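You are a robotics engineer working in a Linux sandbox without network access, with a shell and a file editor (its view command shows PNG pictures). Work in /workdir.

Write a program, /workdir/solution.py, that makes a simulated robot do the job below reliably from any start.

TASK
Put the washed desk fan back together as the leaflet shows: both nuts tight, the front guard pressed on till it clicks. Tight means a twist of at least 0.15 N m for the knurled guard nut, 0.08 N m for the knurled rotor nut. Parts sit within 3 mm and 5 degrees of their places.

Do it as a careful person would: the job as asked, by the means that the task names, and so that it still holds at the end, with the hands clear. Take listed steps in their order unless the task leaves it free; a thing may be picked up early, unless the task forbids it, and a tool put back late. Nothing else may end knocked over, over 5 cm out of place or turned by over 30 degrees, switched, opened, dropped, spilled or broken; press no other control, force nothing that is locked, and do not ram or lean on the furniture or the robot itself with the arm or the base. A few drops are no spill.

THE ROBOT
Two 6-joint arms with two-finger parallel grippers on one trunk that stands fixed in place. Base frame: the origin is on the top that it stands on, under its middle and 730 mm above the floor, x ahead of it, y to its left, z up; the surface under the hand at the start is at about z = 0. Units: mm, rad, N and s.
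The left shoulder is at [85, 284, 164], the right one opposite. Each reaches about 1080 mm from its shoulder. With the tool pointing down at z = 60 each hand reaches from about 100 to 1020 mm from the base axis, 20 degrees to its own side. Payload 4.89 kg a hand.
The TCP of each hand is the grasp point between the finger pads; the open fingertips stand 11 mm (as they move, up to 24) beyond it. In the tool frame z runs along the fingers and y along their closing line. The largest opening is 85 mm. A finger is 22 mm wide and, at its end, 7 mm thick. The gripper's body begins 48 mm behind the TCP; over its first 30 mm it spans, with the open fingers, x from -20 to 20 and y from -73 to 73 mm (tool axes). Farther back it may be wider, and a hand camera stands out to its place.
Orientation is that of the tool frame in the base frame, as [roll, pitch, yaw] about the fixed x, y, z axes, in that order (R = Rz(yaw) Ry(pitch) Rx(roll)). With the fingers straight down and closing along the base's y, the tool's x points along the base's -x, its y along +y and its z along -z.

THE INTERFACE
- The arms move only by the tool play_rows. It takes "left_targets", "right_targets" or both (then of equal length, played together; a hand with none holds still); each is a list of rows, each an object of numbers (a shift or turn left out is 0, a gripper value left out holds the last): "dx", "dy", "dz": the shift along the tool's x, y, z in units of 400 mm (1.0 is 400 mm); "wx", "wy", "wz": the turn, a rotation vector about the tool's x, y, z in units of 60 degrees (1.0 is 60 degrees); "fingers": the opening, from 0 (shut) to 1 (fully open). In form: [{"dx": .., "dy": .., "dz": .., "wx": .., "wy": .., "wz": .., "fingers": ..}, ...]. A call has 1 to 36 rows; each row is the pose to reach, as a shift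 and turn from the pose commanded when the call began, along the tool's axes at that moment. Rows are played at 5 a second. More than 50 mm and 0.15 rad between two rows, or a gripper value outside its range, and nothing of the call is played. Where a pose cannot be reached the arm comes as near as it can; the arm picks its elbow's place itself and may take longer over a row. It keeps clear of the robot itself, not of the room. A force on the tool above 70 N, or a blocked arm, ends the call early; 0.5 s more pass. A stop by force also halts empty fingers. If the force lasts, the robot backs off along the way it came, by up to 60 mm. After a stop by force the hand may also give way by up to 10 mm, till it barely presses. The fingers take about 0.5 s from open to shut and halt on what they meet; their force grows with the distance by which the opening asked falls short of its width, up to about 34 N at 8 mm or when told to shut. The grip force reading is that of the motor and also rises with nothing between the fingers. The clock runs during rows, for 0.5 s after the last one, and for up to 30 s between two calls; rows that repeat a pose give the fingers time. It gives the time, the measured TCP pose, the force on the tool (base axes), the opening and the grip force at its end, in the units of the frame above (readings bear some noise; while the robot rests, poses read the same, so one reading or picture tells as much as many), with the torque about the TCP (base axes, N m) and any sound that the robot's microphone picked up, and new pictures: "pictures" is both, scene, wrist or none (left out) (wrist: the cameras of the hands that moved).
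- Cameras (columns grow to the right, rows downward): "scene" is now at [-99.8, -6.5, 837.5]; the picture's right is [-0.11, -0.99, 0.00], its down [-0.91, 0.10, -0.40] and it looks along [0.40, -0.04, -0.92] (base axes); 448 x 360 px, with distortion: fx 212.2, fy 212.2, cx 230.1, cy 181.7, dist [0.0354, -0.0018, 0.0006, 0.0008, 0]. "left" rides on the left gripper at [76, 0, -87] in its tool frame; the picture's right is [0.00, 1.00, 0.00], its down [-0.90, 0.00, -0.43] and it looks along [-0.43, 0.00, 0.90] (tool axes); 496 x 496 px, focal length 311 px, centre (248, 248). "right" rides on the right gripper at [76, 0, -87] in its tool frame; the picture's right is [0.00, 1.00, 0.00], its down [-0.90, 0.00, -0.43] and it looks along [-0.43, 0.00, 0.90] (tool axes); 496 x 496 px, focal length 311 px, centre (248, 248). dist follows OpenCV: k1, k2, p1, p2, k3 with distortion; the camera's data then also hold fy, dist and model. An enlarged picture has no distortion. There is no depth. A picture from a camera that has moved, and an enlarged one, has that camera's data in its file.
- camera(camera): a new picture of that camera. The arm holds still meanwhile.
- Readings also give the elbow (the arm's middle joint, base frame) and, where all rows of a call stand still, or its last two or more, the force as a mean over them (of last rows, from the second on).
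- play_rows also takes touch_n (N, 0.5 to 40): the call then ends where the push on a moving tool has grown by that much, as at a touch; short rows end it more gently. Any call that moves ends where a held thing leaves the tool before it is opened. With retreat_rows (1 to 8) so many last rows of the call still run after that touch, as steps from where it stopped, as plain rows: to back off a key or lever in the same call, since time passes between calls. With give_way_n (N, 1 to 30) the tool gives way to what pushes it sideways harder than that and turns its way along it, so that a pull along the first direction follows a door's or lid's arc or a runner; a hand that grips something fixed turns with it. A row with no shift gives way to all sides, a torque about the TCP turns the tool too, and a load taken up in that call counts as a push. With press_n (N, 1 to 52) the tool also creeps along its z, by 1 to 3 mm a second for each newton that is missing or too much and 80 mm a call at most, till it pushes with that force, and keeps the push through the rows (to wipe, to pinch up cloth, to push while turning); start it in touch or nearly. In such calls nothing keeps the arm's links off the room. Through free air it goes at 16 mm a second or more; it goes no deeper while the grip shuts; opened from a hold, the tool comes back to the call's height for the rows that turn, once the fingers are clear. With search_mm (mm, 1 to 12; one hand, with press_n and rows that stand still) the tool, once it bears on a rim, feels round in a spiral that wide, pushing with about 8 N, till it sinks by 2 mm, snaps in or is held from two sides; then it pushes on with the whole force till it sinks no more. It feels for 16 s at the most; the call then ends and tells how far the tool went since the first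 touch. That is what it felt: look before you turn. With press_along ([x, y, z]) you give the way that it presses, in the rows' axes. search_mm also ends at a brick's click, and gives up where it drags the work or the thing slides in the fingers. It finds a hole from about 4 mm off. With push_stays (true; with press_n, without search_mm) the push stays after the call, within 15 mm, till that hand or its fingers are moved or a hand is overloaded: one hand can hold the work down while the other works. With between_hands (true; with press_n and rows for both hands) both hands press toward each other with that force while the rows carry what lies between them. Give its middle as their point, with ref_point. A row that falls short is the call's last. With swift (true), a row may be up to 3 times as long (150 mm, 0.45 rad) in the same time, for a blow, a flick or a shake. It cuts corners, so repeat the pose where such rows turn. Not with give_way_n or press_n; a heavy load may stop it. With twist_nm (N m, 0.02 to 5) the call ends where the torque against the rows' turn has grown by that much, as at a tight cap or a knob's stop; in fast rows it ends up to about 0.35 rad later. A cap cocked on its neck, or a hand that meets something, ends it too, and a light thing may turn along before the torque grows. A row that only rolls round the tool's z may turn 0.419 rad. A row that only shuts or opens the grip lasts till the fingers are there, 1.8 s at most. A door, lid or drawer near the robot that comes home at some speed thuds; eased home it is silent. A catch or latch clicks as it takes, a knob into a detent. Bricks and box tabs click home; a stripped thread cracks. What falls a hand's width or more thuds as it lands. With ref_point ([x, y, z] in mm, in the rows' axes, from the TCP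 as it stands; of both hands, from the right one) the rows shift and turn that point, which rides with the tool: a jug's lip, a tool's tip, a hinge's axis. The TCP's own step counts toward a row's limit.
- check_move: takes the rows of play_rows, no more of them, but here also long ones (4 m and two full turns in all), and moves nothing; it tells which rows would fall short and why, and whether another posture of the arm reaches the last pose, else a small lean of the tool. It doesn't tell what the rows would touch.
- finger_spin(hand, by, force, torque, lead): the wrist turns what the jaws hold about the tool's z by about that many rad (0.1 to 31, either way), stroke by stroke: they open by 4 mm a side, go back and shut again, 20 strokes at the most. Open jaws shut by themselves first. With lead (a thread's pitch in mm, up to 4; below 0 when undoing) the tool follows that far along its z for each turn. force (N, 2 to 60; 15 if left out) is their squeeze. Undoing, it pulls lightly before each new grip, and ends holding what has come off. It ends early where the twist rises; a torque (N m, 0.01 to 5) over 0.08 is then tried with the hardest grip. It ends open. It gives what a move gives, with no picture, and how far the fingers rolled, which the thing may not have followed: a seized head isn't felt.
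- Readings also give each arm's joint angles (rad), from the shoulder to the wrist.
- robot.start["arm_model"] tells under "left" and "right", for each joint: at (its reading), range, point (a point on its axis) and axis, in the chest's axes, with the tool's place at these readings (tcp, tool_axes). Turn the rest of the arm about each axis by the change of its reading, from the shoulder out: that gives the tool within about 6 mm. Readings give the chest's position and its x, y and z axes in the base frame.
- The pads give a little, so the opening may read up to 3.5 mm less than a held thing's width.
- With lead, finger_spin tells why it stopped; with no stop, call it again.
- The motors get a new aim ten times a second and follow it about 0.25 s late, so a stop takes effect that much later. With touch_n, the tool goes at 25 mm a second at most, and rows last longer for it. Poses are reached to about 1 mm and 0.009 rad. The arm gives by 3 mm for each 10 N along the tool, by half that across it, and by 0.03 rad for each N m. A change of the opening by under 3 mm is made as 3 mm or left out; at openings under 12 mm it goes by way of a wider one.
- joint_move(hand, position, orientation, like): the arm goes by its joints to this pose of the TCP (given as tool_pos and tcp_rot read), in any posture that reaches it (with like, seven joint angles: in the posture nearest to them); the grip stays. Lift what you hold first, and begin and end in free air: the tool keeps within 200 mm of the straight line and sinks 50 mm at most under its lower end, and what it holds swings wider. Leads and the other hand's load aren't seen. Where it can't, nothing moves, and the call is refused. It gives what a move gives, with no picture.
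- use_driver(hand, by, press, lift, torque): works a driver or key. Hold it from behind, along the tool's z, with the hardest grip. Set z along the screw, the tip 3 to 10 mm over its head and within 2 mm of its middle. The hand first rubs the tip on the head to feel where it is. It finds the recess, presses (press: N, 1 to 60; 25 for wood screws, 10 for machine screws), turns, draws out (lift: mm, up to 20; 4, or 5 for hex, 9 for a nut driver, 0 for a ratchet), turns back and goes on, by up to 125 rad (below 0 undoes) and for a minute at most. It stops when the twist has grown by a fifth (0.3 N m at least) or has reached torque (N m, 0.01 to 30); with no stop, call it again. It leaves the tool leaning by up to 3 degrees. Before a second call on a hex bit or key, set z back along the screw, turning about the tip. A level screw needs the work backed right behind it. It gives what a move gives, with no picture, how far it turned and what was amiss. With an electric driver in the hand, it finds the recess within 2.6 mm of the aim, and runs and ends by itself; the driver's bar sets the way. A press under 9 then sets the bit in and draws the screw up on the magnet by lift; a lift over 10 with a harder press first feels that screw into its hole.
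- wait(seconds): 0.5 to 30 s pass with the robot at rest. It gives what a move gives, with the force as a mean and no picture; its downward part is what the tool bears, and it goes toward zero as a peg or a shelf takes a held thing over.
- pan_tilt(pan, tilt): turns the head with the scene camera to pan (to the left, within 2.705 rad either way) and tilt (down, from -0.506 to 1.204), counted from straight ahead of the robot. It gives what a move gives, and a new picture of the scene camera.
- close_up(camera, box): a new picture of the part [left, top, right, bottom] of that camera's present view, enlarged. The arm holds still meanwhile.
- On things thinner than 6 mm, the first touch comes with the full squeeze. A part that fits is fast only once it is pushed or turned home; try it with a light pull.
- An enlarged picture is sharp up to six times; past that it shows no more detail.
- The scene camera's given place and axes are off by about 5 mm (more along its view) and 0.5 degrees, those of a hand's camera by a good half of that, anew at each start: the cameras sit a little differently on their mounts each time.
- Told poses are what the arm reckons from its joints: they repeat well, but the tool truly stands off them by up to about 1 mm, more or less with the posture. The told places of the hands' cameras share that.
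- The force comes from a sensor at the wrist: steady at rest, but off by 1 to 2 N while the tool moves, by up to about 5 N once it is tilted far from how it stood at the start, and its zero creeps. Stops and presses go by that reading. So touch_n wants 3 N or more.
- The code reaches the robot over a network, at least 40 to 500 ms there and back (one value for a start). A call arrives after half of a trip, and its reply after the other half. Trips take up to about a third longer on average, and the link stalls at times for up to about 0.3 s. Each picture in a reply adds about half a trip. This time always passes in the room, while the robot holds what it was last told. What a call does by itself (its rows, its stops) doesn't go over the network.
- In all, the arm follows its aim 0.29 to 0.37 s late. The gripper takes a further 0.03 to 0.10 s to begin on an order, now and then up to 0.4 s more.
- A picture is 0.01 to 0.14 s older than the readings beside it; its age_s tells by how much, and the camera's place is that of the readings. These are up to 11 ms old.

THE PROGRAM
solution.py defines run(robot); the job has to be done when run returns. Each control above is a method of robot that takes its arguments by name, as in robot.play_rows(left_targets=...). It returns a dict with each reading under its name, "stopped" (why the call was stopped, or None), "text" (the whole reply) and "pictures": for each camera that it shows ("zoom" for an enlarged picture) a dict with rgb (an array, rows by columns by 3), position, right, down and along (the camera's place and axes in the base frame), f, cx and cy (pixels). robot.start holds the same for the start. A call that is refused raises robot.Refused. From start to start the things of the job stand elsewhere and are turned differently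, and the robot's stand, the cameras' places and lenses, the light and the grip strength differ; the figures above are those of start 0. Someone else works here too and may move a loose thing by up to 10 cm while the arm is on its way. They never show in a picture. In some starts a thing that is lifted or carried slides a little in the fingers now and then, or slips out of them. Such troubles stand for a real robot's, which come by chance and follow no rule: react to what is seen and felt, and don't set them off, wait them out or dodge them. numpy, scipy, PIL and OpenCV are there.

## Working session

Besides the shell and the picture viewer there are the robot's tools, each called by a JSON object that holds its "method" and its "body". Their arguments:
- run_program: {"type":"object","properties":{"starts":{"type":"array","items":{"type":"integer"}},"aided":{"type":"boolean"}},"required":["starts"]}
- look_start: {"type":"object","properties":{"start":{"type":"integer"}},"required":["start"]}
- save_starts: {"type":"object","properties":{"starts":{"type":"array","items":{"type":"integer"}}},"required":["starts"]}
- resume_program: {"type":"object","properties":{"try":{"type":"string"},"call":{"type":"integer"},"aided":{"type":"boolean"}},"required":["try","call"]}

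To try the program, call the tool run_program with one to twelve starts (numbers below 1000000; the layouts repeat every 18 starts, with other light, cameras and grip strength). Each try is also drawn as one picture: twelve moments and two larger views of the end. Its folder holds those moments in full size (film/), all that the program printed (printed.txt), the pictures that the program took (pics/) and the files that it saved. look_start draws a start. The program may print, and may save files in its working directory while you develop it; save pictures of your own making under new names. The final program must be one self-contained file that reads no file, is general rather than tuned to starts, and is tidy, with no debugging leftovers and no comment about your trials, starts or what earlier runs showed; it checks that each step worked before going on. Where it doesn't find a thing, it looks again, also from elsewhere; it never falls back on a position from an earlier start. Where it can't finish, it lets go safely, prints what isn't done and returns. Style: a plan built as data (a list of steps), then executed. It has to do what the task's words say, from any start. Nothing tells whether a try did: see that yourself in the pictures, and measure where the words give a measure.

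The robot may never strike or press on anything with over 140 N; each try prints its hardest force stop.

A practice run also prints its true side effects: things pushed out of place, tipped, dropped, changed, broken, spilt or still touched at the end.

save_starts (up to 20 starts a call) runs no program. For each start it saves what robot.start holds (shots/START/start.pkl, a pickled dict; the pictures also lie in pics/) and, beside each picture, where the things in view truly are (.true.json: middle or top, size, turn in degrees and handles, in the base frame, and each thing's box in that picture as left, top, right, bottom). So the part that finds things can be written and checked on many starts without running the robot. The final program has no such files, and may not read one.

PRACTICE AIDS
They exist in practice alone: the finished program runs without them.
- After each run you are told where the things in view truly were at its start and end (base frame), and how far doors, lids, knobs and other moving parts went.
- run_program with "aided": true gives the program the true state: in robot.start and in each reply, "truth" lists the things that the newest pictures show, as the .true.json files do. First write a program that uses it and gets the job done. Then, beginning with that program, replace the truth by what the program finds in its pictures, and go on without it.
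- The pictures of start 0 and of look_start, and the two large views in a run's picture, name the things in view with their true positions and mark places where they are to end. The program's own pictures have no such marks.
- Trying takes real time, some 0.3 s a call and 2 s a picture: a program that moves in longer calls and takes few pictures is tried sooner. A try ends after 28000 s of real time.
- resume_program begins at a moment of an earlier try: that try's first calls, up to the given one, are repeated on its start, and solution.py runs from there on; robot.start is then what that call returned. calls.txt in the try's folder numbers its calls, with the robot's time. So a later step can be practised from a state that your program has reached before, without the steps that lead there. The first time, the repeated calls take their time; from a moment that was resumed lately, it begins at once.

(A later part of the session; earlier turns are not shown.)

```bash
cd /workdir && cat dev/s5_job.py; cat dev/wrap.py; cat t.sh
```

```text
# --------------------------------------------------------------------------------------------
# The job.
# --------------------------------------------------------------------------------------------

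# Where the hands wait and look over the table from; the later rows are for looking again.
LOOKOUTS = [{"left": Pose(np.array([x, left, z]), tool_axes(0, lean)),
             "right": Pose(np.array([x, -right, z]), tool_axes(0, lean, unit(np.array([0, -0.2, 1]))))}
            for x, left, right, z, lean in ((370.0, 330, 350, 440, 0.25), (430.0, 200, 420, 430, 0.55),
                                            (330.0, 400, 240, 440, 0.1))]
# Stations round the fan: the hand's turn, and how far it stands aside and above the plain station.
ROUND = [(-1.5, 0, 0), (1.5, 0, 0)]
WIDE_ROUND = [(-2.0, 0, 0), (-1.0, 60, 0), (0.0, -60, 0), (1.0, 0, 90), (2.0, 0, 0)]
LEANS = (0, 0.15, -0.15, 0.3, -0.3, 0.45, -0.45, 0.6, -0.6, 0.75, -0.75)
YAWS = np.arange(-12, 12) * np.pi / 12
CARRY_HEIGHT = 35
TOUCH = 4
GIVE = 0.3  # mm that the arm gives along the tool for each newton
THREAD_LEAD = 1.25
TWIST_MARGIN = 2.2
ATTEMPTS = 3


class Job:
    def __init__(self, robot):
        self.link, self.room = Link(robot), Room()
        self.arms = [Arm(self.link, self.room, name) for name in ("left", "right")]
        self.arms[0].other, self.arms[1].other = self.arms[::-1]
        self.fitted = []  # the parts that are done
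        self.overview = []  # the latest Views from the lookouts
        self.taken_from = None  # the spot on the table under which the load was picked up

    @property
    def fan(self):
        """The middle of the stand's underside."""
        return self.room.places[STAND.name].foot

    def note_fan(self, foot):
        for part in [STAND] + self.fitted:
            self.room.places[part.name] = Place(foot + part.seat * UP, UP)

    # Looking.

    def go_and_look(self, lookouts):
        for arm in self.arms:
            if length(arm.pose.at - lookouts[arm.name].at) > 5:
                with suppress(NoWay):
                    arm.travel([[lookouts[arm.name]]], FULL_OPENING)
        return [arm.look(arm.pose.at * [1, 1, 0]) for arm in self.arms]

    def find_surroundings(self, views):
        """Finds the leaflet and the wall, which the arms have to keep clear of."""
        head = self.link.ask("pan_tilt", pan=0, tilt=1.15)["pictures"]["scene"]
        view, point = View(head, [], 900), np.array([400.0, 330, 50])
        middle, half = view.project(point), view.focal * 420 / dot(point - view.at, view.axes[2]) * np.array([1, 0.8])
        box = [int(max(value, 0)) for value in (*(middle - half), *(middle + half))]
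        picture = self.link.ask("close_up", camera="scene", box=box)["pictures"]["zoom"]
        hidden = self.arms[0].hulls() + self.arms[1].hulls() + hulls_of(MAST)
        self.room.leaflet = find_leaflet(View(picture, hidden, 900), views)
        self.room.left_wall = find_left_wall(views[0], 500)

    def survey(self, step):
        """Finds the fan and the loose parts; looks from elsewhere till it has the fan and the step's part."""
        for lookouts in LOOKOUTS:
            self.overview = views = self.go_and_look(lookouts)
            if self.room.leaflet is None:
                self.find_surroundings(views)
            if self.room.leaflet is not None:
                for view in views:
                    view.hide_leaflet(self.room.leaflet)
            known = self.room.places.get(STAND.name)
            fan = known and find_upright(views, step.fan, known.foot, 12) or find_upright(views, step.fan)
            if fan:
                self.note_fan(fan.place.foot)
            found = {part.name: find_upright(views, part) for part in PARTS.values()
                     if part not in [STAND] + self.fitted}
            self.room.places.update({name: fit.place for name, fit in found.items() if fit})
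            if fan and found[step.part.name]:
                return
        raise Trouble(f"the {step.part.name if fan else STAND.name} is not found")

    def look_round(self, arm, part, place, stations):
        """Views of the fan, or of something on it, from several sides."""
        views = []
        over = self.fan + (max(place.foot[2] + part.height, STAND.height) + 40) * UP
        middle = arm.roll_at(Pose(over, tool_axes(0)))
        for yaw, aside, rise in stations[::-1] if arm.roll_at(arm.pose) < 0 else stations:
            axes = tool_axes(middle + yaw)
            with suppress(NoWay):
                arm.travel([[Pose(over + way * aside * axes[:, 1] + (rise + more) * UP, axes)]
                            for more, way in product((0, 40), (1, -1))], FULL_OPENING)
                views += arm.views_of(part, place)
        if len(views) < 2:
            raise Trouble(f"the {arm.name} hand cannot look at the fan")
        return views

    def learn_camera(self, arm):
        """Finds, from views of the bare stand, how the hand's camera truly sits."""
        views = self.look_round(arm, STAND, upright(self.fan), WIDE_ROUND)
        fit = fit_edges(views[::2], STAND.edges[:3], upright(self.fan), reach=12, mount=arm.mount)
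        fit = fit_edges(views, STAND.edges, fit.place, reach=2.5, mount=arm.mount)
        if fit.support < 0.5:
            arm.mount[:] = 0
            raise Trouble("the stand is not where it was")
        self.note_fan(fit.place.foot)

    def measure_fan(self, arm, step):
        """Measures where the fan is, as this arm reckons places."""
        views = self.look_round(arm, step.fan, upright(self.fan), ROUND)
        fit = find_near(views, step.fan, upright(self.fan), NEARBY)
        if fit.support < LEAST_SUPPORT:
            raise Trouble("the fan is not where it was")
        self.note_fan(fit.place.foot)

    # Taking and setting down.

    def grasps(self, arm, part):
        """The ways to hold the part where it lies, the handiest first: (cost, pose over it, pose on it)."""
        place, grip = self.room.places[part.name], part.grip
        costs, poses = [], []
        for yaw, lean, side in product(YAWS, LEANS if not grip.offset else [0], [1, -1] if grip.offset else [0]):
            axes = tool_axes(yaw, lean, place.axis)
            ahead = axes[:, 2] + np.cos(lean) * place.axis
            tips = (place.foot + (grip.low + FINGER_HALF_WIDTH * abs(np.sin(lean))) * place.axis
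                    + 10 * ahead + side * grip.offset * axes[:, 1])
            poses.append(Pose(tips - fingertip(grip.width) * axes[:, 2], axes))
            costs.append(150 * abs(lean) + 2 * length(turn_between(arm.pose.axes, axes)))
        overs = [backed_off(pose, grip.high - grip.low + 22) for pose in poses]
        rolls = arm.posture(*map(np.array, zip(*poses)))[1]
        room_over = arm.clearance([backed_off(pose, 25) for pose in overs], grip.opening)
        costs = np.array(costs) + rolls ** 2 + np.maximum(35 - room_over, 0) + length(place.foot - arm.shoulder) / 20
        free = (arm.clearance(poses, grip.opening, [part.name]) > 0) & (arm.clearance(overs, grip.opening) > 3)
        return [(costs[k], overs[k], poses[k]) for k in np.argsort(costs) if free[k]]

    def arm_for(self, part):
        options = [(grasps[0][0], k) for k, arm in enumerate(self.arms) if (grasps := self.grasps(arm, part))]
        if not options:
            raise Trouble(f"the {part.name} is out of reach")
        return self.arms[min(options)[1]]

    def look_again(self, arm, part):
        """Measures a loose part from close by. Tells how far it is from where it was thought to be."""
        before = self.room.places[part.name]
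        fit = find_near(arm.views_of(part, before), part, before, NEARBY)
        if fit.support < LEAST_SUPPORT:
            fit = find_upright([arm.look(before.foot)], part, before.foot, 130)
        if not fit:
            raise Trouble(f"the {part.name} is no longer where it was")
        self.room.places[part.name] = fit.place
        return length(fit.place.foot - before.foot)

    def take_hold(self, arm, part):
        """Closes in on the part, following it if it is moved, and shuts the fingers on it."""
        for _ in range(6):
            ways = [way for _, *way in self.grasps(arm, part)]
            over, on = arm.travel(ways[:12] + ways[12:200:6], part.grip.opening)
            if self.look_again(arm, part) > 1.2:
                continue
            if not arm.slide(on, touch_n=TOUCH) and self.look_again(arm, part) < 2:
                break
            arm.slide(over)
        else:
            raise Trouble(f"the fingers do not get round the {part.name}")
        arm.settle(on, 0.6)
        arm.set_fingers(0)
        if not -4 < arm.reading("opening") - part.grip.width < 3:
            raise Trouble(f"the fingers did not shut on the {part.name}")
        arm.held, arm.in_hand = part, into_tool(arm.pose, self.room.places.pop(part.name))

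    def pick_up(self, arm, part):
        self.take_hold(arm, part)
        self.taken_from = arm.load.foot * [1, 1, 0]
        arm.slide(backed_off(arm.pose, CARRY_HEIGHT))
        arm.measure_load()

    def carry(self, arm, foot, height, without=()):
        """Brings the load upright to that height over the point, such that it can be lowered onto it."""
        ways = [[arm.bringing(foot * [1, 1, 0] + height * UP, yaw), arm.bringing(foot, yaw)] for yaw in YAWS]
        overs, ons = zip(*ways)
        rolls = arm.posture(*map(np.array, zip(*ons)))[1]
        room = arm.clearance(ons, without=without)
        costs = (2 * np.abs(rolls - arm.roll_at(arm.pose)) + rolls ** 2
                 + np.maximum(35 - arm.clearance([shifted(pose, 25 * UP) for pose in overs]), 0))
        arm.travel([ways[k] for k in np.argsort(costs) if room[k] > 0])

    def free_spots(self, arm):
        """Bare places on the table where the load can stand and be taken straight from above, nearest first."""
        part, spots = arm.held, grid(np.arange(160, 420, 20), np.arange(-500, 501, 20), [0])
        spots = spots[(self.room.gap(spots + 20 * UP) > part.radius + 45) & (length(spots - arm.shoulder * [1, 1, 0]) > 280)]
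        disc = np.concatenate([r * spokes(UP, 12) for r in np.linspace(10, part.radius + 35, 4)])
        clutter = mismatch(self.overview, [(look, disc, 0) for look in ("wires", "blue", "red")], spots, np.eye(3))
        return spread_out(spots[np.argsort(length(spots - self.taken_from) + 600 * clutter)], 50, 6)

    def put_down(self, arm, spots):
        """Stands the load on the first of these spots that it can be brought to."""
        for spot in spots:
            try:
                self.carry(arm, spot, CARRY_HEIGHT)
            except NoWay:
                continue
            arm.measure_load()
            arm.slide(arm.bringing(spot + 8 * UP), touch_n=TOUCH)
            arm.play(arm.straight(arm.bringing(spot - 1.5 * UP), 2), touch_n=TOUCH)
            return self.release(arm, arm.held, upright(arm.load.foot))
        raise Trouble(f"there is no room to put the {arm.held.name} down")

    def release(self, arm, part, place):
        arm.held, self.room.places[part.name] = None, place
        arm.set_fingers(part.grip.opening)
        arm.slide(backed_off(arm.pose, part.grip.high - part.grip.low + 22))

    # Fitting.

    def put_on(self, arm, step):
        """Lowers the load onto the fan till it rests there. If it catches on the way, tries a little aside."""
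        part = step.part
        top = max(other.seat + other.height for other in [STAND] + self.fitted)
        self.carry(arm, self.fan + part.rest * UP, top + 22, without=[other.name for other in [STAND] + self.fitted])
        for aside in [0 * UP, 0 * UP, *(1.5 * spokes(UP, 4))]:
            axis = self.fan + aside
            arm.measure_load()
            if arm.load.foot[2] > part.entry + 12:
                arm.slide(arm.bringing(axis + arm.load.foot[2] * UP))
                arm.slide(arm.bringing(axis + (part.entry + 6) * UP), touch_n=TOUCH)
                arm.measure_load()
            arm.settle(arm.bringing(axis + (part.entry + 4) * UP))
            arm.play(arm.straight(arm.bringing(axis + (part.rest - 3) * UP), 2), touch_n=TOUCH)
            arm.measure_load()
            foot = arm.load.foot - self.fan
            if abs(foot[2] - part.rest) < 2.5 and length(foot[:2]) < 3:
                return
            arm.slide(shifted(arm.pose, (part.entry + 8 - foot[2]) * UP))
        raise Trouble(f"the {part.name} does not go on")

    def screw_down(self, arm, step):
        """Runs the nut down its thread a turn at a time, then tightens it."""
        part, at = step.part, arm.load.foot
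        self.room.places[part.name], arm.held = arm.load, None
        arm.set_fingers(part.grip.opening)
        above = part.grip.low + fingertip(part.grip.width) + 0.5
        pushes = [12, 24]
        for turns in range(9):
            z = max(self.fan[2] + part.rest - (turns - 1) * THREAD_LEAD, self.fan[2] + part.seat) + above
            arm.stand_straight(np.array([*at[:2], z]))
            snug = self.link.ask("finger_spin", hand=arm.name, by=2 * np.pi, force=15, torque=0.08,
                                 lead=THREAD_LEAD)["stopped"]
            at = arm.pose.at
            if snug and pushes:
                arm.stand_straight(np.array([*at[:2], z - 0.5]))
                if self.tighten(arm, part, step.twist, pushes.pop(0)):
                    self.note_fan(np.array([*arm.pose.at[:2], self.fan[2]]))
                    return self.release(arm, part, Place(self.fan + part.seat * UP, UP))
        raise Trouble(f"the {part.name} does not get tight")

    @staticmethod
    def tighten(arm, part, twist, push):
        """Turns the nut slowly till the wrist has twice felt well over the twist. Tells whether it did.

        The hand bears down meanwhile, so that the stand does not turn along.
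        """
        arm.set_fingers(0)
        first, felt = arm.pose.axes, 0
        while felt < 2 and (left := 0.55 - turn_between(first, arm.pose.axes)[2]) > 0.1:
            at, axes = arm.pose
            angles = [0, 0, 0, *np.arange(0.02, min(left, 0.4), 0.02)]
            felt += arm.play([Pose(at, turn(-angle * UP) @ axes) for angle in angles],
                             press_n=push, twist_nm=TWIST_MARGIN * twist)
        arm.set_fingers(part.grip.opening)
        return felt > 0

    def press_home(self, arm, step):
        """Presses the guard on till it clicks."""
        for push in (22, 32, 42):
            arm.play([arm.pose] * 8, press_n=push)
            if self.link.sounds.count("snap"):
                break
        arm.slide(shifted(arm.pose, arm.reading("force")[2] * GIVE * UP))
        if not self.link.sounds.count("snap"):
            raise Trouble(f"the {step.part.name} does not click")
        self.release(arm, step.part, arm.load)

    def leave(self, arm, step):
        self.release(arm, step.part, arm.load)

    def check(self, arm, step):
        """Looks whether the part sits at its place."""
        seat = Place(self.fan + step.part.seat * UP, UP)
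        fit = find_near(self.look_round(arm, step.part, seat, ROUND), step.part, seat, ON_FAN)
        self.room.places[step.part.name] = fit.place
        off = fit.place.foot - seat.foot
        if (fit.support < LEAST_SUPPORT or length(off[:2]) > 5 or abs(off[2]) > 2.2
                or angle_between(fit.place.axis, UP) > 0.07):
            raise Trouble(f"the {step.part.name} does not sit at its place")

    def attempt(self, step):
        part = step.part
        self.survey(step)
        arm = self.arm_for(part)
        if not self.fitted and not arm.other.mount.any():
            self.learn_camera(arm.other)
            arm.other.travel([[LOOKOUTS[0][arm.other.name]]])
        if not self.fitted and not arm.mount.any():
            self.learn_camera(arm)
        else:
            self.measure_fan(arm, step)
        self.pick_up(arm, part)
        if angle_between(arm.in_hand.axis, -UP) > 0.2:
            self.put_down(arm, self.free_spots(arm))
            self.pick_up(arm, part)
        self.put_on(arm, step)
        step.fasten(self, arm, step)
        self.check(arm, step)
        self.fitted.append(part)

    def let_go(self):
        """Puts down whatever is held, and takes the hands up and clear."""
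        for arm in self.arms:
            if arm.held and arm.reading("opening") > 0.4 * arm.held.grip.width:
                with suppress(Trouble):
                    self.put_down(arm, [self.taken_from] + self.free_spots(arm))
            arm.held = None
            with suppress(Trouble):
                if arm.pose.at[2] < 300:
                    arm.set_fingers(min(arm.reading("opening") + 15, FULL_OPENING))
                    arm.slide(backed_off(arm.pose, 50))
            with suppress(Trouble):
                arm.travel([[lookouts[arm.name]] for lookouts in LOOKOUTS])

    def do(self, step):
        for _ in range(ATTEMPTS):
            try:
                self.attempt(step)
                return True
            except Trouble as trouble:
                print(f"{step.part.name}: {trouble}")
                self.let_go()
        return False


def raised(things, part):
    """Edges or patches of a part, told from the stand's underside once the part is on the fan."""
    return [thing._replace(z=thing.z + part.seat) for thing in things]


def fan_showing(edges):
    """The fan with its back guard on, known by that guard's rim and by these further edges."""
    return STAND._replace(edges=edges + raised(BACK_GUARD.edges[:2], BACK_GUARD),
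                          patches=raised([Patch("wires", 75, 24, 1), Patch("wires", 104, 24, 0)], BACK_GUARD))


# "fan" is how the fan looks before the step; "twist" is the least that makes a nut tight.
Step = namedtuple("Step", "part fan fasten twist", defaults=(Job.leave, None))
PLAN = [
    Step(BACK_GUARD, STAND),
    Step(GUARD_NUT, fan_showing(STAND.edges[3:]), Job.screw_down, twist=0.15),
    Step(ROTOR, fan_showing(STAND.edges[5:] + raised(GUARD_NUT.edges[:2], GUARD_NUT))),
    Step(ROTOR_NUT, fan_showing(STAND.edges[7:] + raised(ROTOR.edges[:3], ROTOR)), Job.screw_down, twist=0.08),
    Step(FRONT_GUARD, fan_showing(raised(ROTOR_NUT.edges, ROTOR_NUT)), Job.press_home),
]


def run(robot):
    job = Job(robot)
    for step in PLAN:
        if not job.do(step):
            break
    job.let_go()
    missing = [step.part.name for step in PLAN if step.part not in job.fitted]
    print("Not done: " + ", ".join(missing) if missing else "The fan is together.")


# ---- DEV ----
import pickle, time, traceback, functools
np.set_printoptions(precision=1,suppress=True,linewidth=200)
TN={'desk fan stand':'stand','white back guard':'back guard','knurled guard nut':'guard nut','fan rotor':'rotor','knurled rotor nut':'rotor nut','blue front guard':'front guard'}
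LOG=open('trace.txt','w'); DEPTH=[0]; REC=[None]
def say(*a):
    r=REC[0]; print(f'[{len(r.log)} t{r.clock:.0f}]'+' '*DEPTH[0],*a,file=LOG,flush=True)
class Rec:
    def __init__(s,robot):
        s.r=robot; s.start=robot.start; s.Refused=robot.Refused; s.log=[]; s.T={}; s.tag=None; s.clock=0; s.note(robot.start)
    def note(s,r):
        s.clock=r.get('clock',s.clock)
        for t in r.get('truth',[]):
            if t['name'] in TN: s.T[TN[t['name']]]=t
    def __getattr__(s,name):
        def f(**k):
            try: r=getattr(s.r,name)(**k)
            except s.Refused as e: s.log.append((len(s.log)+1,name,dict(k,tag=s.tag),{})); say('REFUSED',name,e); raise
            s.note(r); s.log.append((len(s.log)+1,name,dict(k,tag=s.tag),r))
            if r.get('heard'): say('HEARD',r['heard'])
            if name=='finger_spin': h=k['hand']; say('spin',r.get('fingers rolled'),r['stopped'],np.array(r[h+'_tool_pos']),np.array(r[h+'_tcp_rot'])*57.3)
            elif r.get('stopped'): h='left' if 'left_targets' in k else 'right'; say('stop',r['stopped'][:70],np.array(r[h+'_tool_pos']),r[h+'_force'],'yaw',round(r[h+'_tcp_rot'][2]*57.3,1))
            if name=='check_move' and 'fall short' in r['text']: say('short',[l for l in r['text'].split('\n') if 'short' in l][0][:170])
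            return r
        return f
    def true(s,n):
        t=s.T.get(n)
        if not t: return ''
        p=np.array(t['centre'][:2]+[t['foot_top_z'][0]],float)
        if n=='rotor': a=np.radians(t['yaw']); p[:2]+=-6.7*np.array([np.cos(a),np.sin(a)])
        return f"T{p} tilt {t['tilt']} yaw {t['yaw']}"
def fmt(v):
    if isinstance(v,Fit): return f'{fmt(v.place)} s{v.support:.2f}'
    if isinstance(v,Place): return f'{v.foot} {np.degrees(angle_between(v.axis,UP)):.1f}deg'
    if isinstance(v,Pose): return f'{v.at} lean {np.degrees(angle_between(v.axes[:,2],-UP)):.0f} yaw {np.degrees(np.arctan2(-v.axes[0,1],v.axes[1,1])):.0f}'
    if isinstance(v,Part) or isinstance(v,Arm): return v.name
    if isinstance(v,Step): return v.part.name
    if isinstance(v,(float,np.floating)): return f'{v:.2f}'
    if isinstance(v,(np.ndarray,int,bool,np.bool_,str)) or v is None: return str(v)
    if isinstance(v,list) and v and isinstance(v[0],Pose): return fmt(v[0])
    return '.'
def traced(owner,name,enter=True,after=None):
    raw=owner[name] if isinstance(owner,dict) else owner.__dict__[name]; static=isinstance(raw,staticmethod); f=raw.__func__ if static else raw
    @functools.wraps(f)
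    def g(*a,**k):
        args=' '.join(x for x in map(fmt,a) if x!='.'); old=REC[0].tag
        if enter: say('>',name,args); REC[0].tag=name+' '+args
        DEPTH[0]+=1; t0=time.process_time()
        try: r=f(*a,**k)
        except Trouble as e: DEPTH[0]-=1; say('!',name,e); raise
        finally: REC[0].tag=old
        DEPTH[0]-=1
        if after: say('<',name,after(r,*a),f'cpu{time.process_time()-t0:.1f}' if time.process_time()-t0>2 else '')
        return r
    if isinstance(owner,dict): owner[name]=g
    else: setattr(owner,name,staticmethod(g) if static else g)
G=globals()
for n in ('find_upright','find_near'): traced(G,n,False,lambda r,v,p,*a:f'{p.name} {fmt(r)} {REC[0].true(p.name)}')
traced(Arm,'travel',False,lambda r,a,*_:f'{a.name} {fmt(r)}')
#traced(Arm,'twist',False,lambda r,a,*_:f'{r:.2f} F{a.reading("force")} yaw {a.reading("tcp_rot")[2]}')
traced(Arm,'measure_load',False,lambda r,a:f'in hand {a.in_hand.foot} {a.in_hand.axis[:2]*57.3} open {a.reading("opening")}')
traced(Job,'measure_fan')
traced(Job,'learn_camera',True,lambda r,j,a:f'{j.fan} mount {a.mount*[1,1,1,1e3,1e3,1e3]} {REC[0].true("stand")}')
if 'peek' in Job.__dict__: traced(Job,'peek',False,lambda r,j,*a:f'{r.place.foot-j.fan} s{r.support:.2f}')
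traced(Job,'find_surroundings',False,lambda r,j,v:f'{j.room.leaflet and j.room.leaflet.at} wall {j.room.left_wall}')
for n in [n for n in ('attempt','survey','take_hold','put_down','put_on','screw_down','tighten','press_home','check','let_go','release','carry','recover','find_strayed','set_upright','turn_over') if n in Job.__dict__]: traced(Job,n)
PLAN[:]=[s._replace(fasten=getattr(Job,s.fasten.__name__)) for s in PLAN]
_run=run
def run(robot):
    REC[0]=rec=Rec(robot)
    try: _run(rec)
    except Exception: traceback.print_exc(file=LOG); print(traceback.format_exc()[-600:])
    finally:
        LOG.flush(); print('sim time',rec.clock,'calls',len(rec.log))
        for x in rec.log:
            for p in x[3].get('pictures',{}).values(): p['rgb']=cv2.imencode('.jpg',np.asarray(p['rgb']),[1,95])[1]
        pickle.dump(rec.log,open('log.pkl','wb'))
#!/bin/bash
# t.sh run start : trace without survey noise
cd /workdir; awk '/> survey/{s=1} /> (learn_camera|measure_fan|take_hold|recover|let_go)|! /{s=0} !(s&&/find_upright|travel/)' runs/$1_start$2/trace.txt | grep -v '< travel' | sed 's/stopped in row [0-9]* ([a-z]* hand): the force on the tool changed by as much/TOUCH/' | cut -c1-${3:-170}
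```

{"method": "run_program", "body": {"starts": [44,45,46,47,48,49,50,51,52,53,54,55], "aided": true}}

```text
start 44: the program ran to its end; ended at 615 s after 365 calls; force stops 0; side effects: none; picture: runs/028_start44/film.png
truly, at the start (base frame, mm): desk fan stand middle [292.0, 114.0, 83.0], turned -67.0 degrees; white back guard middle [265.0, 300.0, 20.0], turned -90.0 degrees; fan rotor middle [213.0, -330.0, 13.0], turned 24.0 degrees; knurled rotor nut middle [330.0, 425.0, 10.0], turned -122.0 degrees; blue front guard middle [202.0, -99.0, 30.0], turned -98.0 degrees; leaflet middle [512.0, 326.0, 133.0], turned -88.0 degrees; domino middle [545.0, -30.0, 4.0], turned -122.0 degrees; domino middle [600.0, -15.0, 4.0], turned -82.0 degrees; domino middle [605.0, -85.0, 4.0], turned -104.0 degrees; domino middle [550.0, -100.0, 4.0], turned -69.0 degrees; domino middle [590.0, -145.0, 4.0], turned -20.0 degrees; domino middle [530.0, -165.0, 4.0], turned 10.0 degrees; nail brush middle [545.0, 605.0, 17.0], turned -10.0 degrees; domino middle [605.0, -210.0, 4.0], turned 5.0 degrees; pack of cards middle [580.0, -280.0, 10.0], turned -78.0 degrees; harmonica middle [490.0, -315.0, 11.0], turned -98.0 degrees
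truly, at the end (base frame, mm): desk fan stand middle [288.0, 115.0, 83.0], turned -64.0 degrees; white back guard middle [288.0, 115.0, 125.0], turned -148.0 degrees; fan rotor middle [288.0, 122.0, 140.0], turned 86.0 degrees; knurled guard nut middle [288.0, 115.0, 114.0], turned 62.0 degrees; knurled rotor nut middle [288.0, 115.0, 167.0], turned 176.0 degrees; blue front guard middle [202.0, -99.0, 30.0], turned -98.0 degrees; leaflet middle [512.0, 326.0, 133.0], turned -88.0 degrees; stand fan plug middle [649.0, -590.0, 190.0], turned -90.0 degrees; harmonica middle [490.0, -315.0, 11.0], turned -98.0 degrees
rotor nut: the rotor nut does not go on
rotor nut: the rotor nut is not found
rotor nut: the rotor nut is not found
Not done: rotor nut, front guard
sim time 615.0 calls 365

start 45: the program ran to its end; ended at 753 s after 408 calls; force stops 0; side effects: none; picture: runs/028_start45/film.png
truly, at the start (base frame, mm): desk fan stand middle [359.0, 13.0, 83.0], turned -104.0 degrees; white back guard middle [341.0, 199.0, 20.0], turned -89.0 degrees; fan rotor middle [426.0, -425.0, 13.0], turned -80.0 degrees; knurled guard nut middle [181.0, 294.0, 7.0], turned -95.0 degrees; knurled rotor nut middle [383.0, 398.0, 10.0], turned 125.0 degrees; blue front guard middle [428.0, -197.0, 30.0], turned -103.0 degrees; leaflet middle [625.0, 197.0, 133.0], turned -88.0 degrees; domino middle [630.0, -265.0, 4.0], turned 10.0 degrees; domino middle [650.0, -200.0, 4.0], turned -69.0 degrees; domino middle [645.0, -130.0, 4.0], turned -122.0 degrees; domino middle [690.0, -245.0, 4.0], turned -20.0 degrees; domino middle [705.0, -185.0, 4.0], turned -104.0 degrees; domino middle [700.0, -115.0, 4.0], turned -82.0 degrees; domino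 middle [705.0, -310.0, 4.0], turned 5.0 degrees; harmonica middle [590.0, -415.0, 11.0], turned -98.0 degrees; pack of cards middle [680.0, -380.0, 10.0], turned -78.0 degrees
truly, at the end (base frame, mm): desk fan stand middle [350.0, 8.0, 83.0], turned -104.0 degrees; white back guard middle [350.0, 9.0, 125.0], turned -120.0 degrees; fan rotor middle [356.0, 6.0, 140.0], turned -20.0 degrees; knurled guard nut middle [350.0, 8.0, 114.0], turned 164.0 degrees; knurled rotor nut middle [350.0, 8.0, 171.0], turned 77.0 degrees; blue front guard middle [428.0, -197.0, 30.0], turned -103.0 degrees
rotor nut: the rotor nut does not go on
rotor nut: the rotor nut is not found
rotor nut: the rotor nut is not found
Not done: rotor nut, front guard
sim time 753.0 calls 408

start 46: the program ran to its end; ended at 143 s after 119 calls; force stops 0; side effects: none; picture: runs/028_start46/film.png
truly, at the start (base frame, mm): desk fan stand middle [208.0, 6.0, 83.0], turned -20.0 degrees; white back guard middle [288.0, 207.0, 20.0], turned -88.0 degrees; fan rotor middle [373.0, -414.0, 13.0], turned -79.0 degrees; knurled rotor nut middle [332.0, 353.0, 10.0], turned 40.0 degrees; blue front guard middle [184.0, -204.0, 30.0], turned -94.0 degrees; leaflet middle [511.0, 231.0, 133.0], turned -84.0 degrees; domino middle [530.0, -265.0, 4.0], turned 10.0 degrees; domino middle [550.0, -200.0, 4.0], turned -69.0 degrees; domino middle [590.0, -245.0, 4.0], turned -20.0 degrees; harmonica middle [490.0, -415.0, 11.0], turned -98.0 degrees; domino middle [605.0, -310.0, 4.0], turned 5.0 degrees; pack of cards middle [580.0, -380.0, 10.0], turned -78.0 degrees; domino middle [605.0, -185.0, 4.0], turned -104.0 degrees; domino middle [545.0, -130.0, 4.0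], turned -122.0 degrees; succulent middle [575.0, -500.0, 53.0], turned -90.0 degrees; domino middle [600.0, -115.0, 4.0], turned -82.0 degrees
truly, at the end (base frame, mm): desk fan stand middle [208.0, 6.0, 83.0], turned -20.0 degrees; white back guard middle [209.0, 5.0, 125.0], turned -135.0 degrees; fan rotor middle [373.0, -414.0, 13.0], turned -79.0 degrees; knurled guard nut middle [97.0, 305.0, 7.0], turned -62.0 degrees; knurled rotor nut middle [332.0, 353.0, 10.0], turned 40.0 degrees; blue front guard middle [184.0, -204.0, 30.0], turned -94.0 degrees; leaflet middle [511.0, 231.0, 133.0], turned -84.0 degrees; harmonica middle [490.0, -415.0, 11.0], turned -98.0 degrees
guard nut: the guard nut is out of reach
guard nut: the guard nut is out of reach
guard nut: the guard nut is out of reach
Not done: guard nut, rotor, rotor nut, front guard
sim time 142.4 calls 119

start 47: the program ran to its end; ended at 937 s after 451 calls; force stops 0; side effects: none; picture: runs/028_start47/film.png
truly, at the start (base frame, mm): desk fan stand middle [256.0, 64.0, 83.0], turned 177.0 degrees; white back guard middle [185.0, 237.0, 20.0], turned -92.0 degrees; fan rotor middle [299.0, -370.0, 13.0], turned 175.0 degrees; knurled rotor nut middle [267.0, 386.0, 10.0], turned -75.0 degrees; blue front guard middle [172.0, -139.0, 30.0], turned -99.0 degrees; leaflet middle [461.0, 255.0, 133.0], turned -95.0 degrees; domino middle [555.0, -135.0, 4.0], turned -104.0 degrees; domino middle [500.0, -150.0, 4.0], turned -69.0 degrees; domino middle [540.0, -195.0, 4.0], turned -20.0 degrees; domino middle [495.0, -80.0, 4.0], turned -122.0 degrees; domino middle [550.0, -65.0, 4.0], turned -82.0 degrees; domino middle [480.0, -215.0, 4.0], turned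 10.0 degrees; domino middle [555.0, -260.0, 4.0], turned 5.0 degrees; pack of cards middle [530.0, -330.0, 10.0], turned -78.0 degrees; harmonica middle [440.0, -365.0, 11.0], turned -98.0 degrees; nail brush middle [495.0, 555.0, 17.0], turned -10.0 degrees
truly, at the end (base frame, mm): desk fan stand middle [255.0, 66.0, 83.0], turned 177.0 degrees; white back guard middle [256.0, 67.0, 125.0], turned -138.0 degrees; fan rotor middle [252.0, 60.0, 140.0], turned -119.0 degrees; knurled guard nut middle [255.0, 66.0, 114.0], turned -117.0 degrees; knurled rotor nut middle [255.0, 66.0, 163.0], turned -90.0 degrees; blue front guard middle [256.0, 67.0, 168.0], turned -84.0 degrees; leaflet middle [461.0, 255.0, 133.0], turned -95.0 degrees; harmonica middle [440.0, -365.0, 11.0], turned -98.0 degrees; stand fan plug middle [599.0, -640.0, 190.0], turned -90.0 degrees; succulent middle [525.0, -450.0, 53.0], turned -90.0 degrees
guard nut: the guard nut left the fingers
The fan is together.
sim time 936.7 calls 451

start 48: the program ran to its end; ended at 295 s after 186 calls; force stops 0; side effects: none; picture: runs/028_start48/film.png
truly, at the start (base frame, mm): desk fan stand middle [355.0, 61.0, 83.0], turned -106.0 degrees; white back guard middle [257.0, 256.0, 20.0], turned -91.0 degrees; fan rotor middle [290.0, -368.0, 13.0], turned 136.0 degrees; knurled guard nut middle [268.0, 391.0, 7.0], turned -62.0 degrees; knurled rotor nut middle [378.0, 419.0, 10.0], turned -68.0 degrees; blue front guard middle [300.0, -139.0, 30.0], turned -85.0 degrees; leaflet middle [566.0, 242.0, 133.0], turned -89.0 degrees; domino middle [600.0, -150.0, 4.0], turned -69.0 degrees; domino middle [595.0, -80.0, 4.0], turned -122.0 degrees; domino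 middle [580.0, -215.0, 4.0], turned 10.0 degrees; domino middle [655.0, -135.0, 4.0], turned -104.0 degrees; domino middle [640.0, -195.0, 4.0], turned -20.0 degrees; domino middle [650.0, -65.0, 4.0], turned -82.0 degrees; domino middle [655.0, -260.0, 4.0], turned 5.0 degrees; pack of cards middle [630.0, -330.0, 10.0], turned -78.0 degrees; harmonica middle [540.0, -365.0, 11.0], turned -98.0 degrees
truly, at the end (base frame, mm): desk fan stand middle [355.0, 61.0, 83.0], turned -106.0 degrees; white back guard middle [356.0, 62.0, 125.0], turned -95.0 degrees; fan rotor middle [290.0, -368.0, 13.0], turned 136.0 degrees; knurled guard nut middle [343.0, 263.0, 7.0], turned -63.0 degrees; knurled rotor nut middle [378.0, 419.0, 10.0], turned -68.0 degrees; blue front guard middle [300.0, -139.0, 30.0], turned -85.0 degrees; leaflet middle [566.0, 242.0, 133.0], turned -89.0 degrees
guard nut: the guard nut left the fingers
guard nut: the fan is not where it was
guard nut: the guard nut left the fingers
Not done: guard nut, rotor, rotor nut, front guard
sim time 295.0 calls 186

start 49: the program ran to its end; ended at 194 s after 118 calls; force stops 0; side effects: none; picture: runs/028_start49/film.png
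truly, at the start (base frame, mm): desk fan stand middle [315.0, 52.0, 83.0], turned -79.0 degrees; white back guard middle [234.0, 263.0, 20.0], turned -94.0 degrees; fan rotor middle [314.0, -345.0, 13.0], turned -113.0 degrees; knurled guard nut middle [302.0, 404.0, 7.0], turned 165.0 degrees; knurled rotor nut middle [392.0, 419.0, 10.0], turned -78.0 degrees; blue front guard middle [279.0, -136.0, 30.0], turned -1.0 degrees; leaflet middle [529.0, 274.0, 133.0], turned -90.0 degrees; domino middle [640.0, -195.0, 4.0], turned -20.0 degrees; domino middle [655.0, -135.0, 4.0], turned -104.0 degrees; domino middle [600.0, -150.0, 4.0], turned -69.0 degrees; domino middle [580.0, -215.0, 4.0], turned 10.0 degrees; domino middle [655.0, -260.0, 4.0], turned 5.0 degrees; domino middle [595.0, -80.0, 4.0], turned -122.0 degrees; domino middle [650.0, -65.0, 4.0], turned -82.0 degrees; pack of cards middle [630.0, -330.0, 10.0], turned -78.0 degrees; harmonica middle [540.0, -365.0, 11.0], turned -98.0 degrees
truly, at the end (base frame, mm): desk fan stand middle [315.0, 52.0, 83.0], turned -79.0 degrees; white back guard middle [314.0, 53.0, 125.0], turned -156.0 degrees; fan rotor middle [314.0, -345.0, 13.0], turned -113.0 degrees; knurled guard nut middle [302.0, 404.0, 7.0], turned 165.0 degrees; knurled rotor nut middle [392.0, 419.0, 10.0], turned -78.0 degrees; blue front guard middle [279.0, -136.0, 30.0], turned -1.0 degrees; leaflet middle [529.0, 274.0, 133.0], turned -90.0 degrees
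guard nut: the guard nut is out of reach
guard nut: the guard nut is out of reach
guard nut: the guard nut is out of reach
Not done: guard nut, rotor, rotor nut, front guard
sim time 193.4 calls 118

start 50: the program ran to its end; ended at 766 s after 448 calls; force stops 0; side effects: none; picture: runs/028_start50/film.png
truly, at the start (base frame, mm): desk fan stand middle [290.0, 103.0, 83.0], turned -84.0 degrees; white back guard middle [233.0, 303.0, 20.0], turned -89.0 degrees; fan rotor middle [245.0, -348.0, 13.0], turned -3.0 degrees; knurled guard nut middle [245.0, 432.0, 7.0], turned 8.0 degrees; knurled rotor nut middle [329.0, 477.0, 10.0], turned -122.0 degrees; blue front guard middle [184.0, -108.0, 30.0], turned -72.0 degrees; domino middle [545.0, -30.0, 4.0], turned -122.0 degrees; domino middle [600.0, -15.0, 4.0], turned -82.0 degrees; domino middle [550.0, -100.0, 4.0], turned -69.0 degrees; domino middle [605.0, -85.0, 4.0], turned -104.0 degrees; domino middle [590.0, -145.0, 4.0], turned -20.0 degrees; domino middle [530.0, -165.0, 4.0], turned 10.0 degrees; domino middle [605.0, -210.0, 4.0], turned 5.0 degrees; nail brush middle [545.0, 605.0, 17.0], turned -10.0 degrees; pack of cards middle [580.0, -280.0, 10.0], turned -78.0 degrees; leaflet middle [504.0, 285.0, 133.0], turned -94.0 degrees
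truly, at the end (base frame, mm): desk fan stand middle [287.0, 107.0, 83.0], turned -84.0 degrees; white back guard middle [287.0, 106.0, 125.0], turned -150.0 degrees; fan rotor middle [293.0, 109.0, 140.0], turned 23.0 degrees; knurled guard nut middle [287.0, 107.0, 114.0], turned -64.0 degrees; knurled rotor nut middle [287.0, 107.0, 171.0], turned 163.0 degrees; blue front guard middle [184.0, -108.0, 30.0], turned -72.0 degrees; leaflet middle [504.0, 285.0, 133.0], turned -94.0 degrees; stand fan plug middle [649.0, -590.0, 190.0], turned -90.0 degrees; harmonica middle [490.0, -315.0, 11.0], turned -98.0 degrees
rotor nut: the rotor nut does not go on
rotor nut: the rotor nut does not go on
rotor nut: the rotor nut is not found
Not done: rotor nut, front guard
sim time 765.7 calls 448

start 51: the program ran to its end; ended at 904 s after 424 calls; force stops 0; side effects: none; picture: runs/028_start51/film.png
truly, at the start (base frame, mm): desk fan stand middle [380.0, -6.0, 83.0], turned -89.0 degrees; white back guard middle [335.0, 210.0, 20.0], turned -92.0 degrees; fan rotor middle [341.0, -449.0, 13.0], turned 180.0 degrees; knurled guard nut middle [198.0, 329.0, 7.0], turned -61.0 degrees; knurled rotor nut middle [399.0, 378.0, 10.0], turned -102.0 degrees; blue front guard middle [363.0, -219.0, 30.0], turned -103.0 degrees; leaflet middle [613.0, 216.0, 133.0], turned -93.0 degrees; harmonica middle [590.0, -415.0, 11.0], turned -98.0 degrees; domino middle [630.0, -265.0, 4.0], turned 10.0 degrees; pack of cards middle [680.0, -380.0, 10.0], turned -78.0 degrees; domino middle [650.0, -200.0, 4.0], turned -69.0 degrees; domino middle [690.0, -245.0, 4.0], turned -20.0 degrees; domino middle [705.0, -310.0, 4.0], turned 5.0 degrees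; succulent middle [675.0, -500.0, 53.0], turned -90.0 degrees; domino middle [705.0, -185.0, 4.0], turned -104.0 degrees; domino middle [645.0, -130.0, 4.0], turned -122.0 degrees
truly, at the end (base frame, mm): desk fan stand middle [377.0, -2.0, 83.0], turned -88.0 degrees; white back guard middle [377.0, -3.0, 125.0], turned -120.0 degrees; fan rotor middle [376.0, -9.0, 140.0], turned -105.0 degrees; knurled guard nut middle [377.0, -2.0, 114.0], turned -89.0 degrees; knurled rotor nut middle [377.0, -2.0, 163.0], turned -150.0 degrees; blue front guard middle [377.0, -3.0, 168.0], turned -73.0 degrees; leaflet middle [613.0, 216.0, 133.0], turned -93.0 degrees
guard nut: the guard nut left the fingers
The fan is together.
sim time 903.5 calls 424

start 52: the program ran to its end; ended at 1141 s after 439 calls; force stops 0; side effects: none; picture: runs/028_start52/film.png
truly, at the start (base frame, mm): desk fan stand middle [328.0, 10.0, 83.0], turned 81.0 degrees; white back guard middle [343.0, 206.0, 20.0], turned -88.0 degrees; fan rotor middle [423.0, -383.0, 13.0], turned 73.0 degrees; knurled guard nut middle [222.0, 347.0, 7.0], turned -118.0 degrees; knurled rotor nut middle [440.0, 351.0, 10.0], turned -82.0 degrees; blue front guard middle [317.0, -182.0, 30.0], turned -83.0 degrees; leaflet middle [601.0, 184.0, 133.0], turned -98.0 degrees; domino middle [630.0, -265.0, 4.0], turned 10.0 degrees; domino middle [650.0, -200.0, 4.0], turned -69.0 degrees; domino middle [645.0, -130.0, 4.0], turned -122.0 degrees; domino middle [690.0, -245.0, 4.0], turned -20.0 degrees; domino middle [705.0, -185.0, 4.0], turned -104.0 degrees; harmonica middle [590.0, -415.0, 11.0], turned -98.0 degrees; domino middle [700.0, -115.0, 4.0], turned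 -82.0 degrees; domino middle [705.0, -310.0, 4.0], turned 5.0 degrees; pack of cards middle [680.0, -380.0, 10.0], turned -78.0 degrees
truly, at the end (base frame, mm): desk fan stand middle [319.0, 4.0, 83.0], turned 81.0 degrees; white back guard middle [319.0, 5.0, 125.0], turned -121.0 degrees; fan rotor middle [315.0, 10.0, 140.0], turned 133.0 degrees; knurled guard nut middle [319.0, 4.0, 114.0], turned 177.0 degrees; knurled rotor nut middle [319.0, 4.0, 163.0], turned -142.0 degrees; blue front guard middle [319.0, 5.0, 168.0], turned -39.0 degrees; leaflet middle [601.0, 184.0, 133.0], turned -98.0 degrees
front guard: the right arm has no clear way
front guard: the right arm has no clear way
The fan is together.
sim time 1141.1 calls 439

start 53: the program ran to its end; ended at 199 s after 148 calls; force stops 0; side effects: none; picture: runs/028_start53/film.png
truly, at the start (base frame, mm): desk fan stand middle [368.0, -11.0, 83.0], turned 144.0 degrees; white back guard middle [360.0, 199.0, 20.0], turned -82.0 degrees; fan rotor middle [442.0, -453.0, 13.0], turned -55.0 degrees; knurled guard nut middle [255.0, 343.0, 7.0], turned -66.0 degrees; knurled rotor nut middle [417.0, 358.0, 10.0], turned -48.0 degrees; blue front guard middle [440.0, -236.0, 30.0], turned 86.0 degrees; harmonica middle [590.0, -415.0, 11.0], turned -98.0 degrees; domino middle [630.0, -265.0, 4.0], turned 10.0 degrees; pack of cards middle [680.0, -380.0, 10.0], turned -78.0 degrees; domino middle [650.0, -200.0, 4.0], turned -69.0 degrees; leaflet middle [613.0, 140.0, 133.0], turned -90.0 degrees; domino middle [705.0, -310.0, 4.0], turned 5.0 degrees; domino middle [690.0, -245.0, 4.0], turned -20.0 degrees; succulent middle [675.0, -500.0, 53.0], turned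 -90.0 degrees; domino middle [705.0, -185.0, 4.0], turned -104.0 degrees; domino middle [645.0, -130.0, 4.0], turned -122.0 degrees
truly, at the end (base frame, mm): desk fan stand middle [368.0, -11.0, 83.0], turned 144.0 degrees; white back guard middle [368.0, -12.0, 125.0], turned -112.0 degrees; fan rotor middle [442.0, -453.0, 13.0], turned -55.0 degrees; knurled guard nut middle [255.0, 343.0, 7.0], turned -66.0 degrees; knurled rotor nut middle [417.0, 358.0, 10.0], turned -48.0 degrees; blue front guard middle [440.0, -236.0, 30.0], turned 86.0 degrees; leaflet middle [613.0, 140.0, 133.0], turned -90.0 degrees
guard nut: play_rows was refused: row 1 steps farther than a row can; nothing moved
guard nut: the stand is not found
guard nut: the stand is not found
Not done: guard nut, rotor, rotor nut, front guard
sim time 199.0 calls 148

start 54: the program ran to its end; ended at 1046 s after 522 calls; force stops 0; side effects: none; picture: runs/028_start54/film.png
truly, at the start (base frame, mm): desk fan stand middle [326.0, 62.0, 83.0], turned 120.0 degrees; white back guard middle [265.0, 250.0, 20.0], turned -90.0 degrees; fan rotor middle [215.0, -360.0, 13.0], turned -164.0 degrees; knurled rotor nut middle [269.0, 405.0, 10.0], turned 94.0 degrees; blue front guard middle [234.0, -133.0, 30.0], turned -90.0 degrees; leaflet middle [524.0, 255.0, 133.0], turned -90.0 degrees; nail brush middle [545.0, 555.0, 17.0], turned -10.0 degrees; domino middle [545.0, -80.0, 4.0], turned -122.0 degrees; domino middle [550.0, -150.0, 4.0], turned -69.0 degrees; domino middle [600.0, -65.0, 4.0], turned -82.0 degrees; domino middle [530.0, -215.0, 4.0], turned 10.0 degrees; domino middle [605.0, -135.0, 4.0], turned -104.0 degrees; domino middle [590.0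, -195.0, 4.0], turned -20.0 degrees; domino middle [605.0, -260.0, 4.0], turned 5.0 degrees; pack of cards middle [580.0, -330.0, 10.0], turned -78.0 degrees
truly, at the end (base frame, mm): desk fan stand middle [323.0, 64.0, 83.0], turned 120.0 degrees; white back guard middle [323.0, 64.0, 125.0], turned -137.0 degrees; fan rotor middle [322.0, 57.0, 140.0], turned -105.0 degrees; knurled guard nut middle [323.0, 64.0, 114.0], turned -172.0 degrees; knurled rotor nut middle [323.0, 64.0, 163.0], turned 18.0 degrees; blue front guard middle [323.0, 64.0, 168.0], turned -75.0 degrees; leaflet middle [524.0, 255.0, 133.0], turned -90.0 degrees; harmonica middle [490.0, -365.0, 11.0], turned -98.0 degrees
rotor nut: the rotor nut does not go on
The fan is together.
sim time 1045.7 calls 522

start 55: the program ran to its end; ended at 963 s after 442 calls; force stops 0; side effects: none; picture: runs/028_start55/film.png
truly, at the start (base frame, mm): desk fan stand middle [260.0, 127.0, 83.0], turned -93.0 degrees; white back guard middle [225.0, 304.0, 20.0], turned -84.0 degrees; fan rotor middle [137.0, -270.0, 13.0], turned -94.0 degrees; knurled rotor nut middle [279.0, 487.0, 10.0], turned -4.0 degrees; blue front guard middle [269.0, -68.0, 30.0], turned -96.0 degrees; leaflet middle [519.0, 254.0, 133.0], turned -86.0 degrees; domino middle [545.0, -30.0, 4.0], turned -122.0 degrees; domino middle [600.0, -15.0, 4.0], turned -82.0 degrees; nail brush middle [545.0, 605.0, 17.0], turned -10.0 degrees; domino middle [550.0, -100.0, 4.0], turned -69.0 degrees; domino middle [605.0, -85.0, 4.0], turned -104.0 degrees; domino middle [530.0, -165.0, 4.0], turned 10.0 degrees; domino middle [590.0, -145.0, 4.0], turned -20.0 degrees
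truly, at the end (base frame, mm): desk fan stand middle [257.0, 130.0, 83.0], turned -96.0 degrees; white back guard middle [257.0, 129.0, 125.0], turned -143.0 degrees; fan rotor middle [260.0, 124.0, 140.0], turned -50.0 degrees; knurled guard nut middle [257.0, 130.0, 114.0], turned 111.0 degrees; knurled rotor nut middle [257.0, 130.0, 163.0], turned -94.0 degrees; blue front guard middle [257.0, 129.0, 168.0], turned -66.0 degrees; leaflet middle [519.0, 254.0, 133.0], turned -86.0 degrees; stand fan plug middle [649.0, -590.0, 190.0], turned -90.0 degrees; harmonica middle [490.0, -315.0, 11.0], turned -98.0 degrees
back guard: the back guard left the fingers
rotor: the rotor left the fingers
The fan is together.
sim time 963.3 calls 442
```

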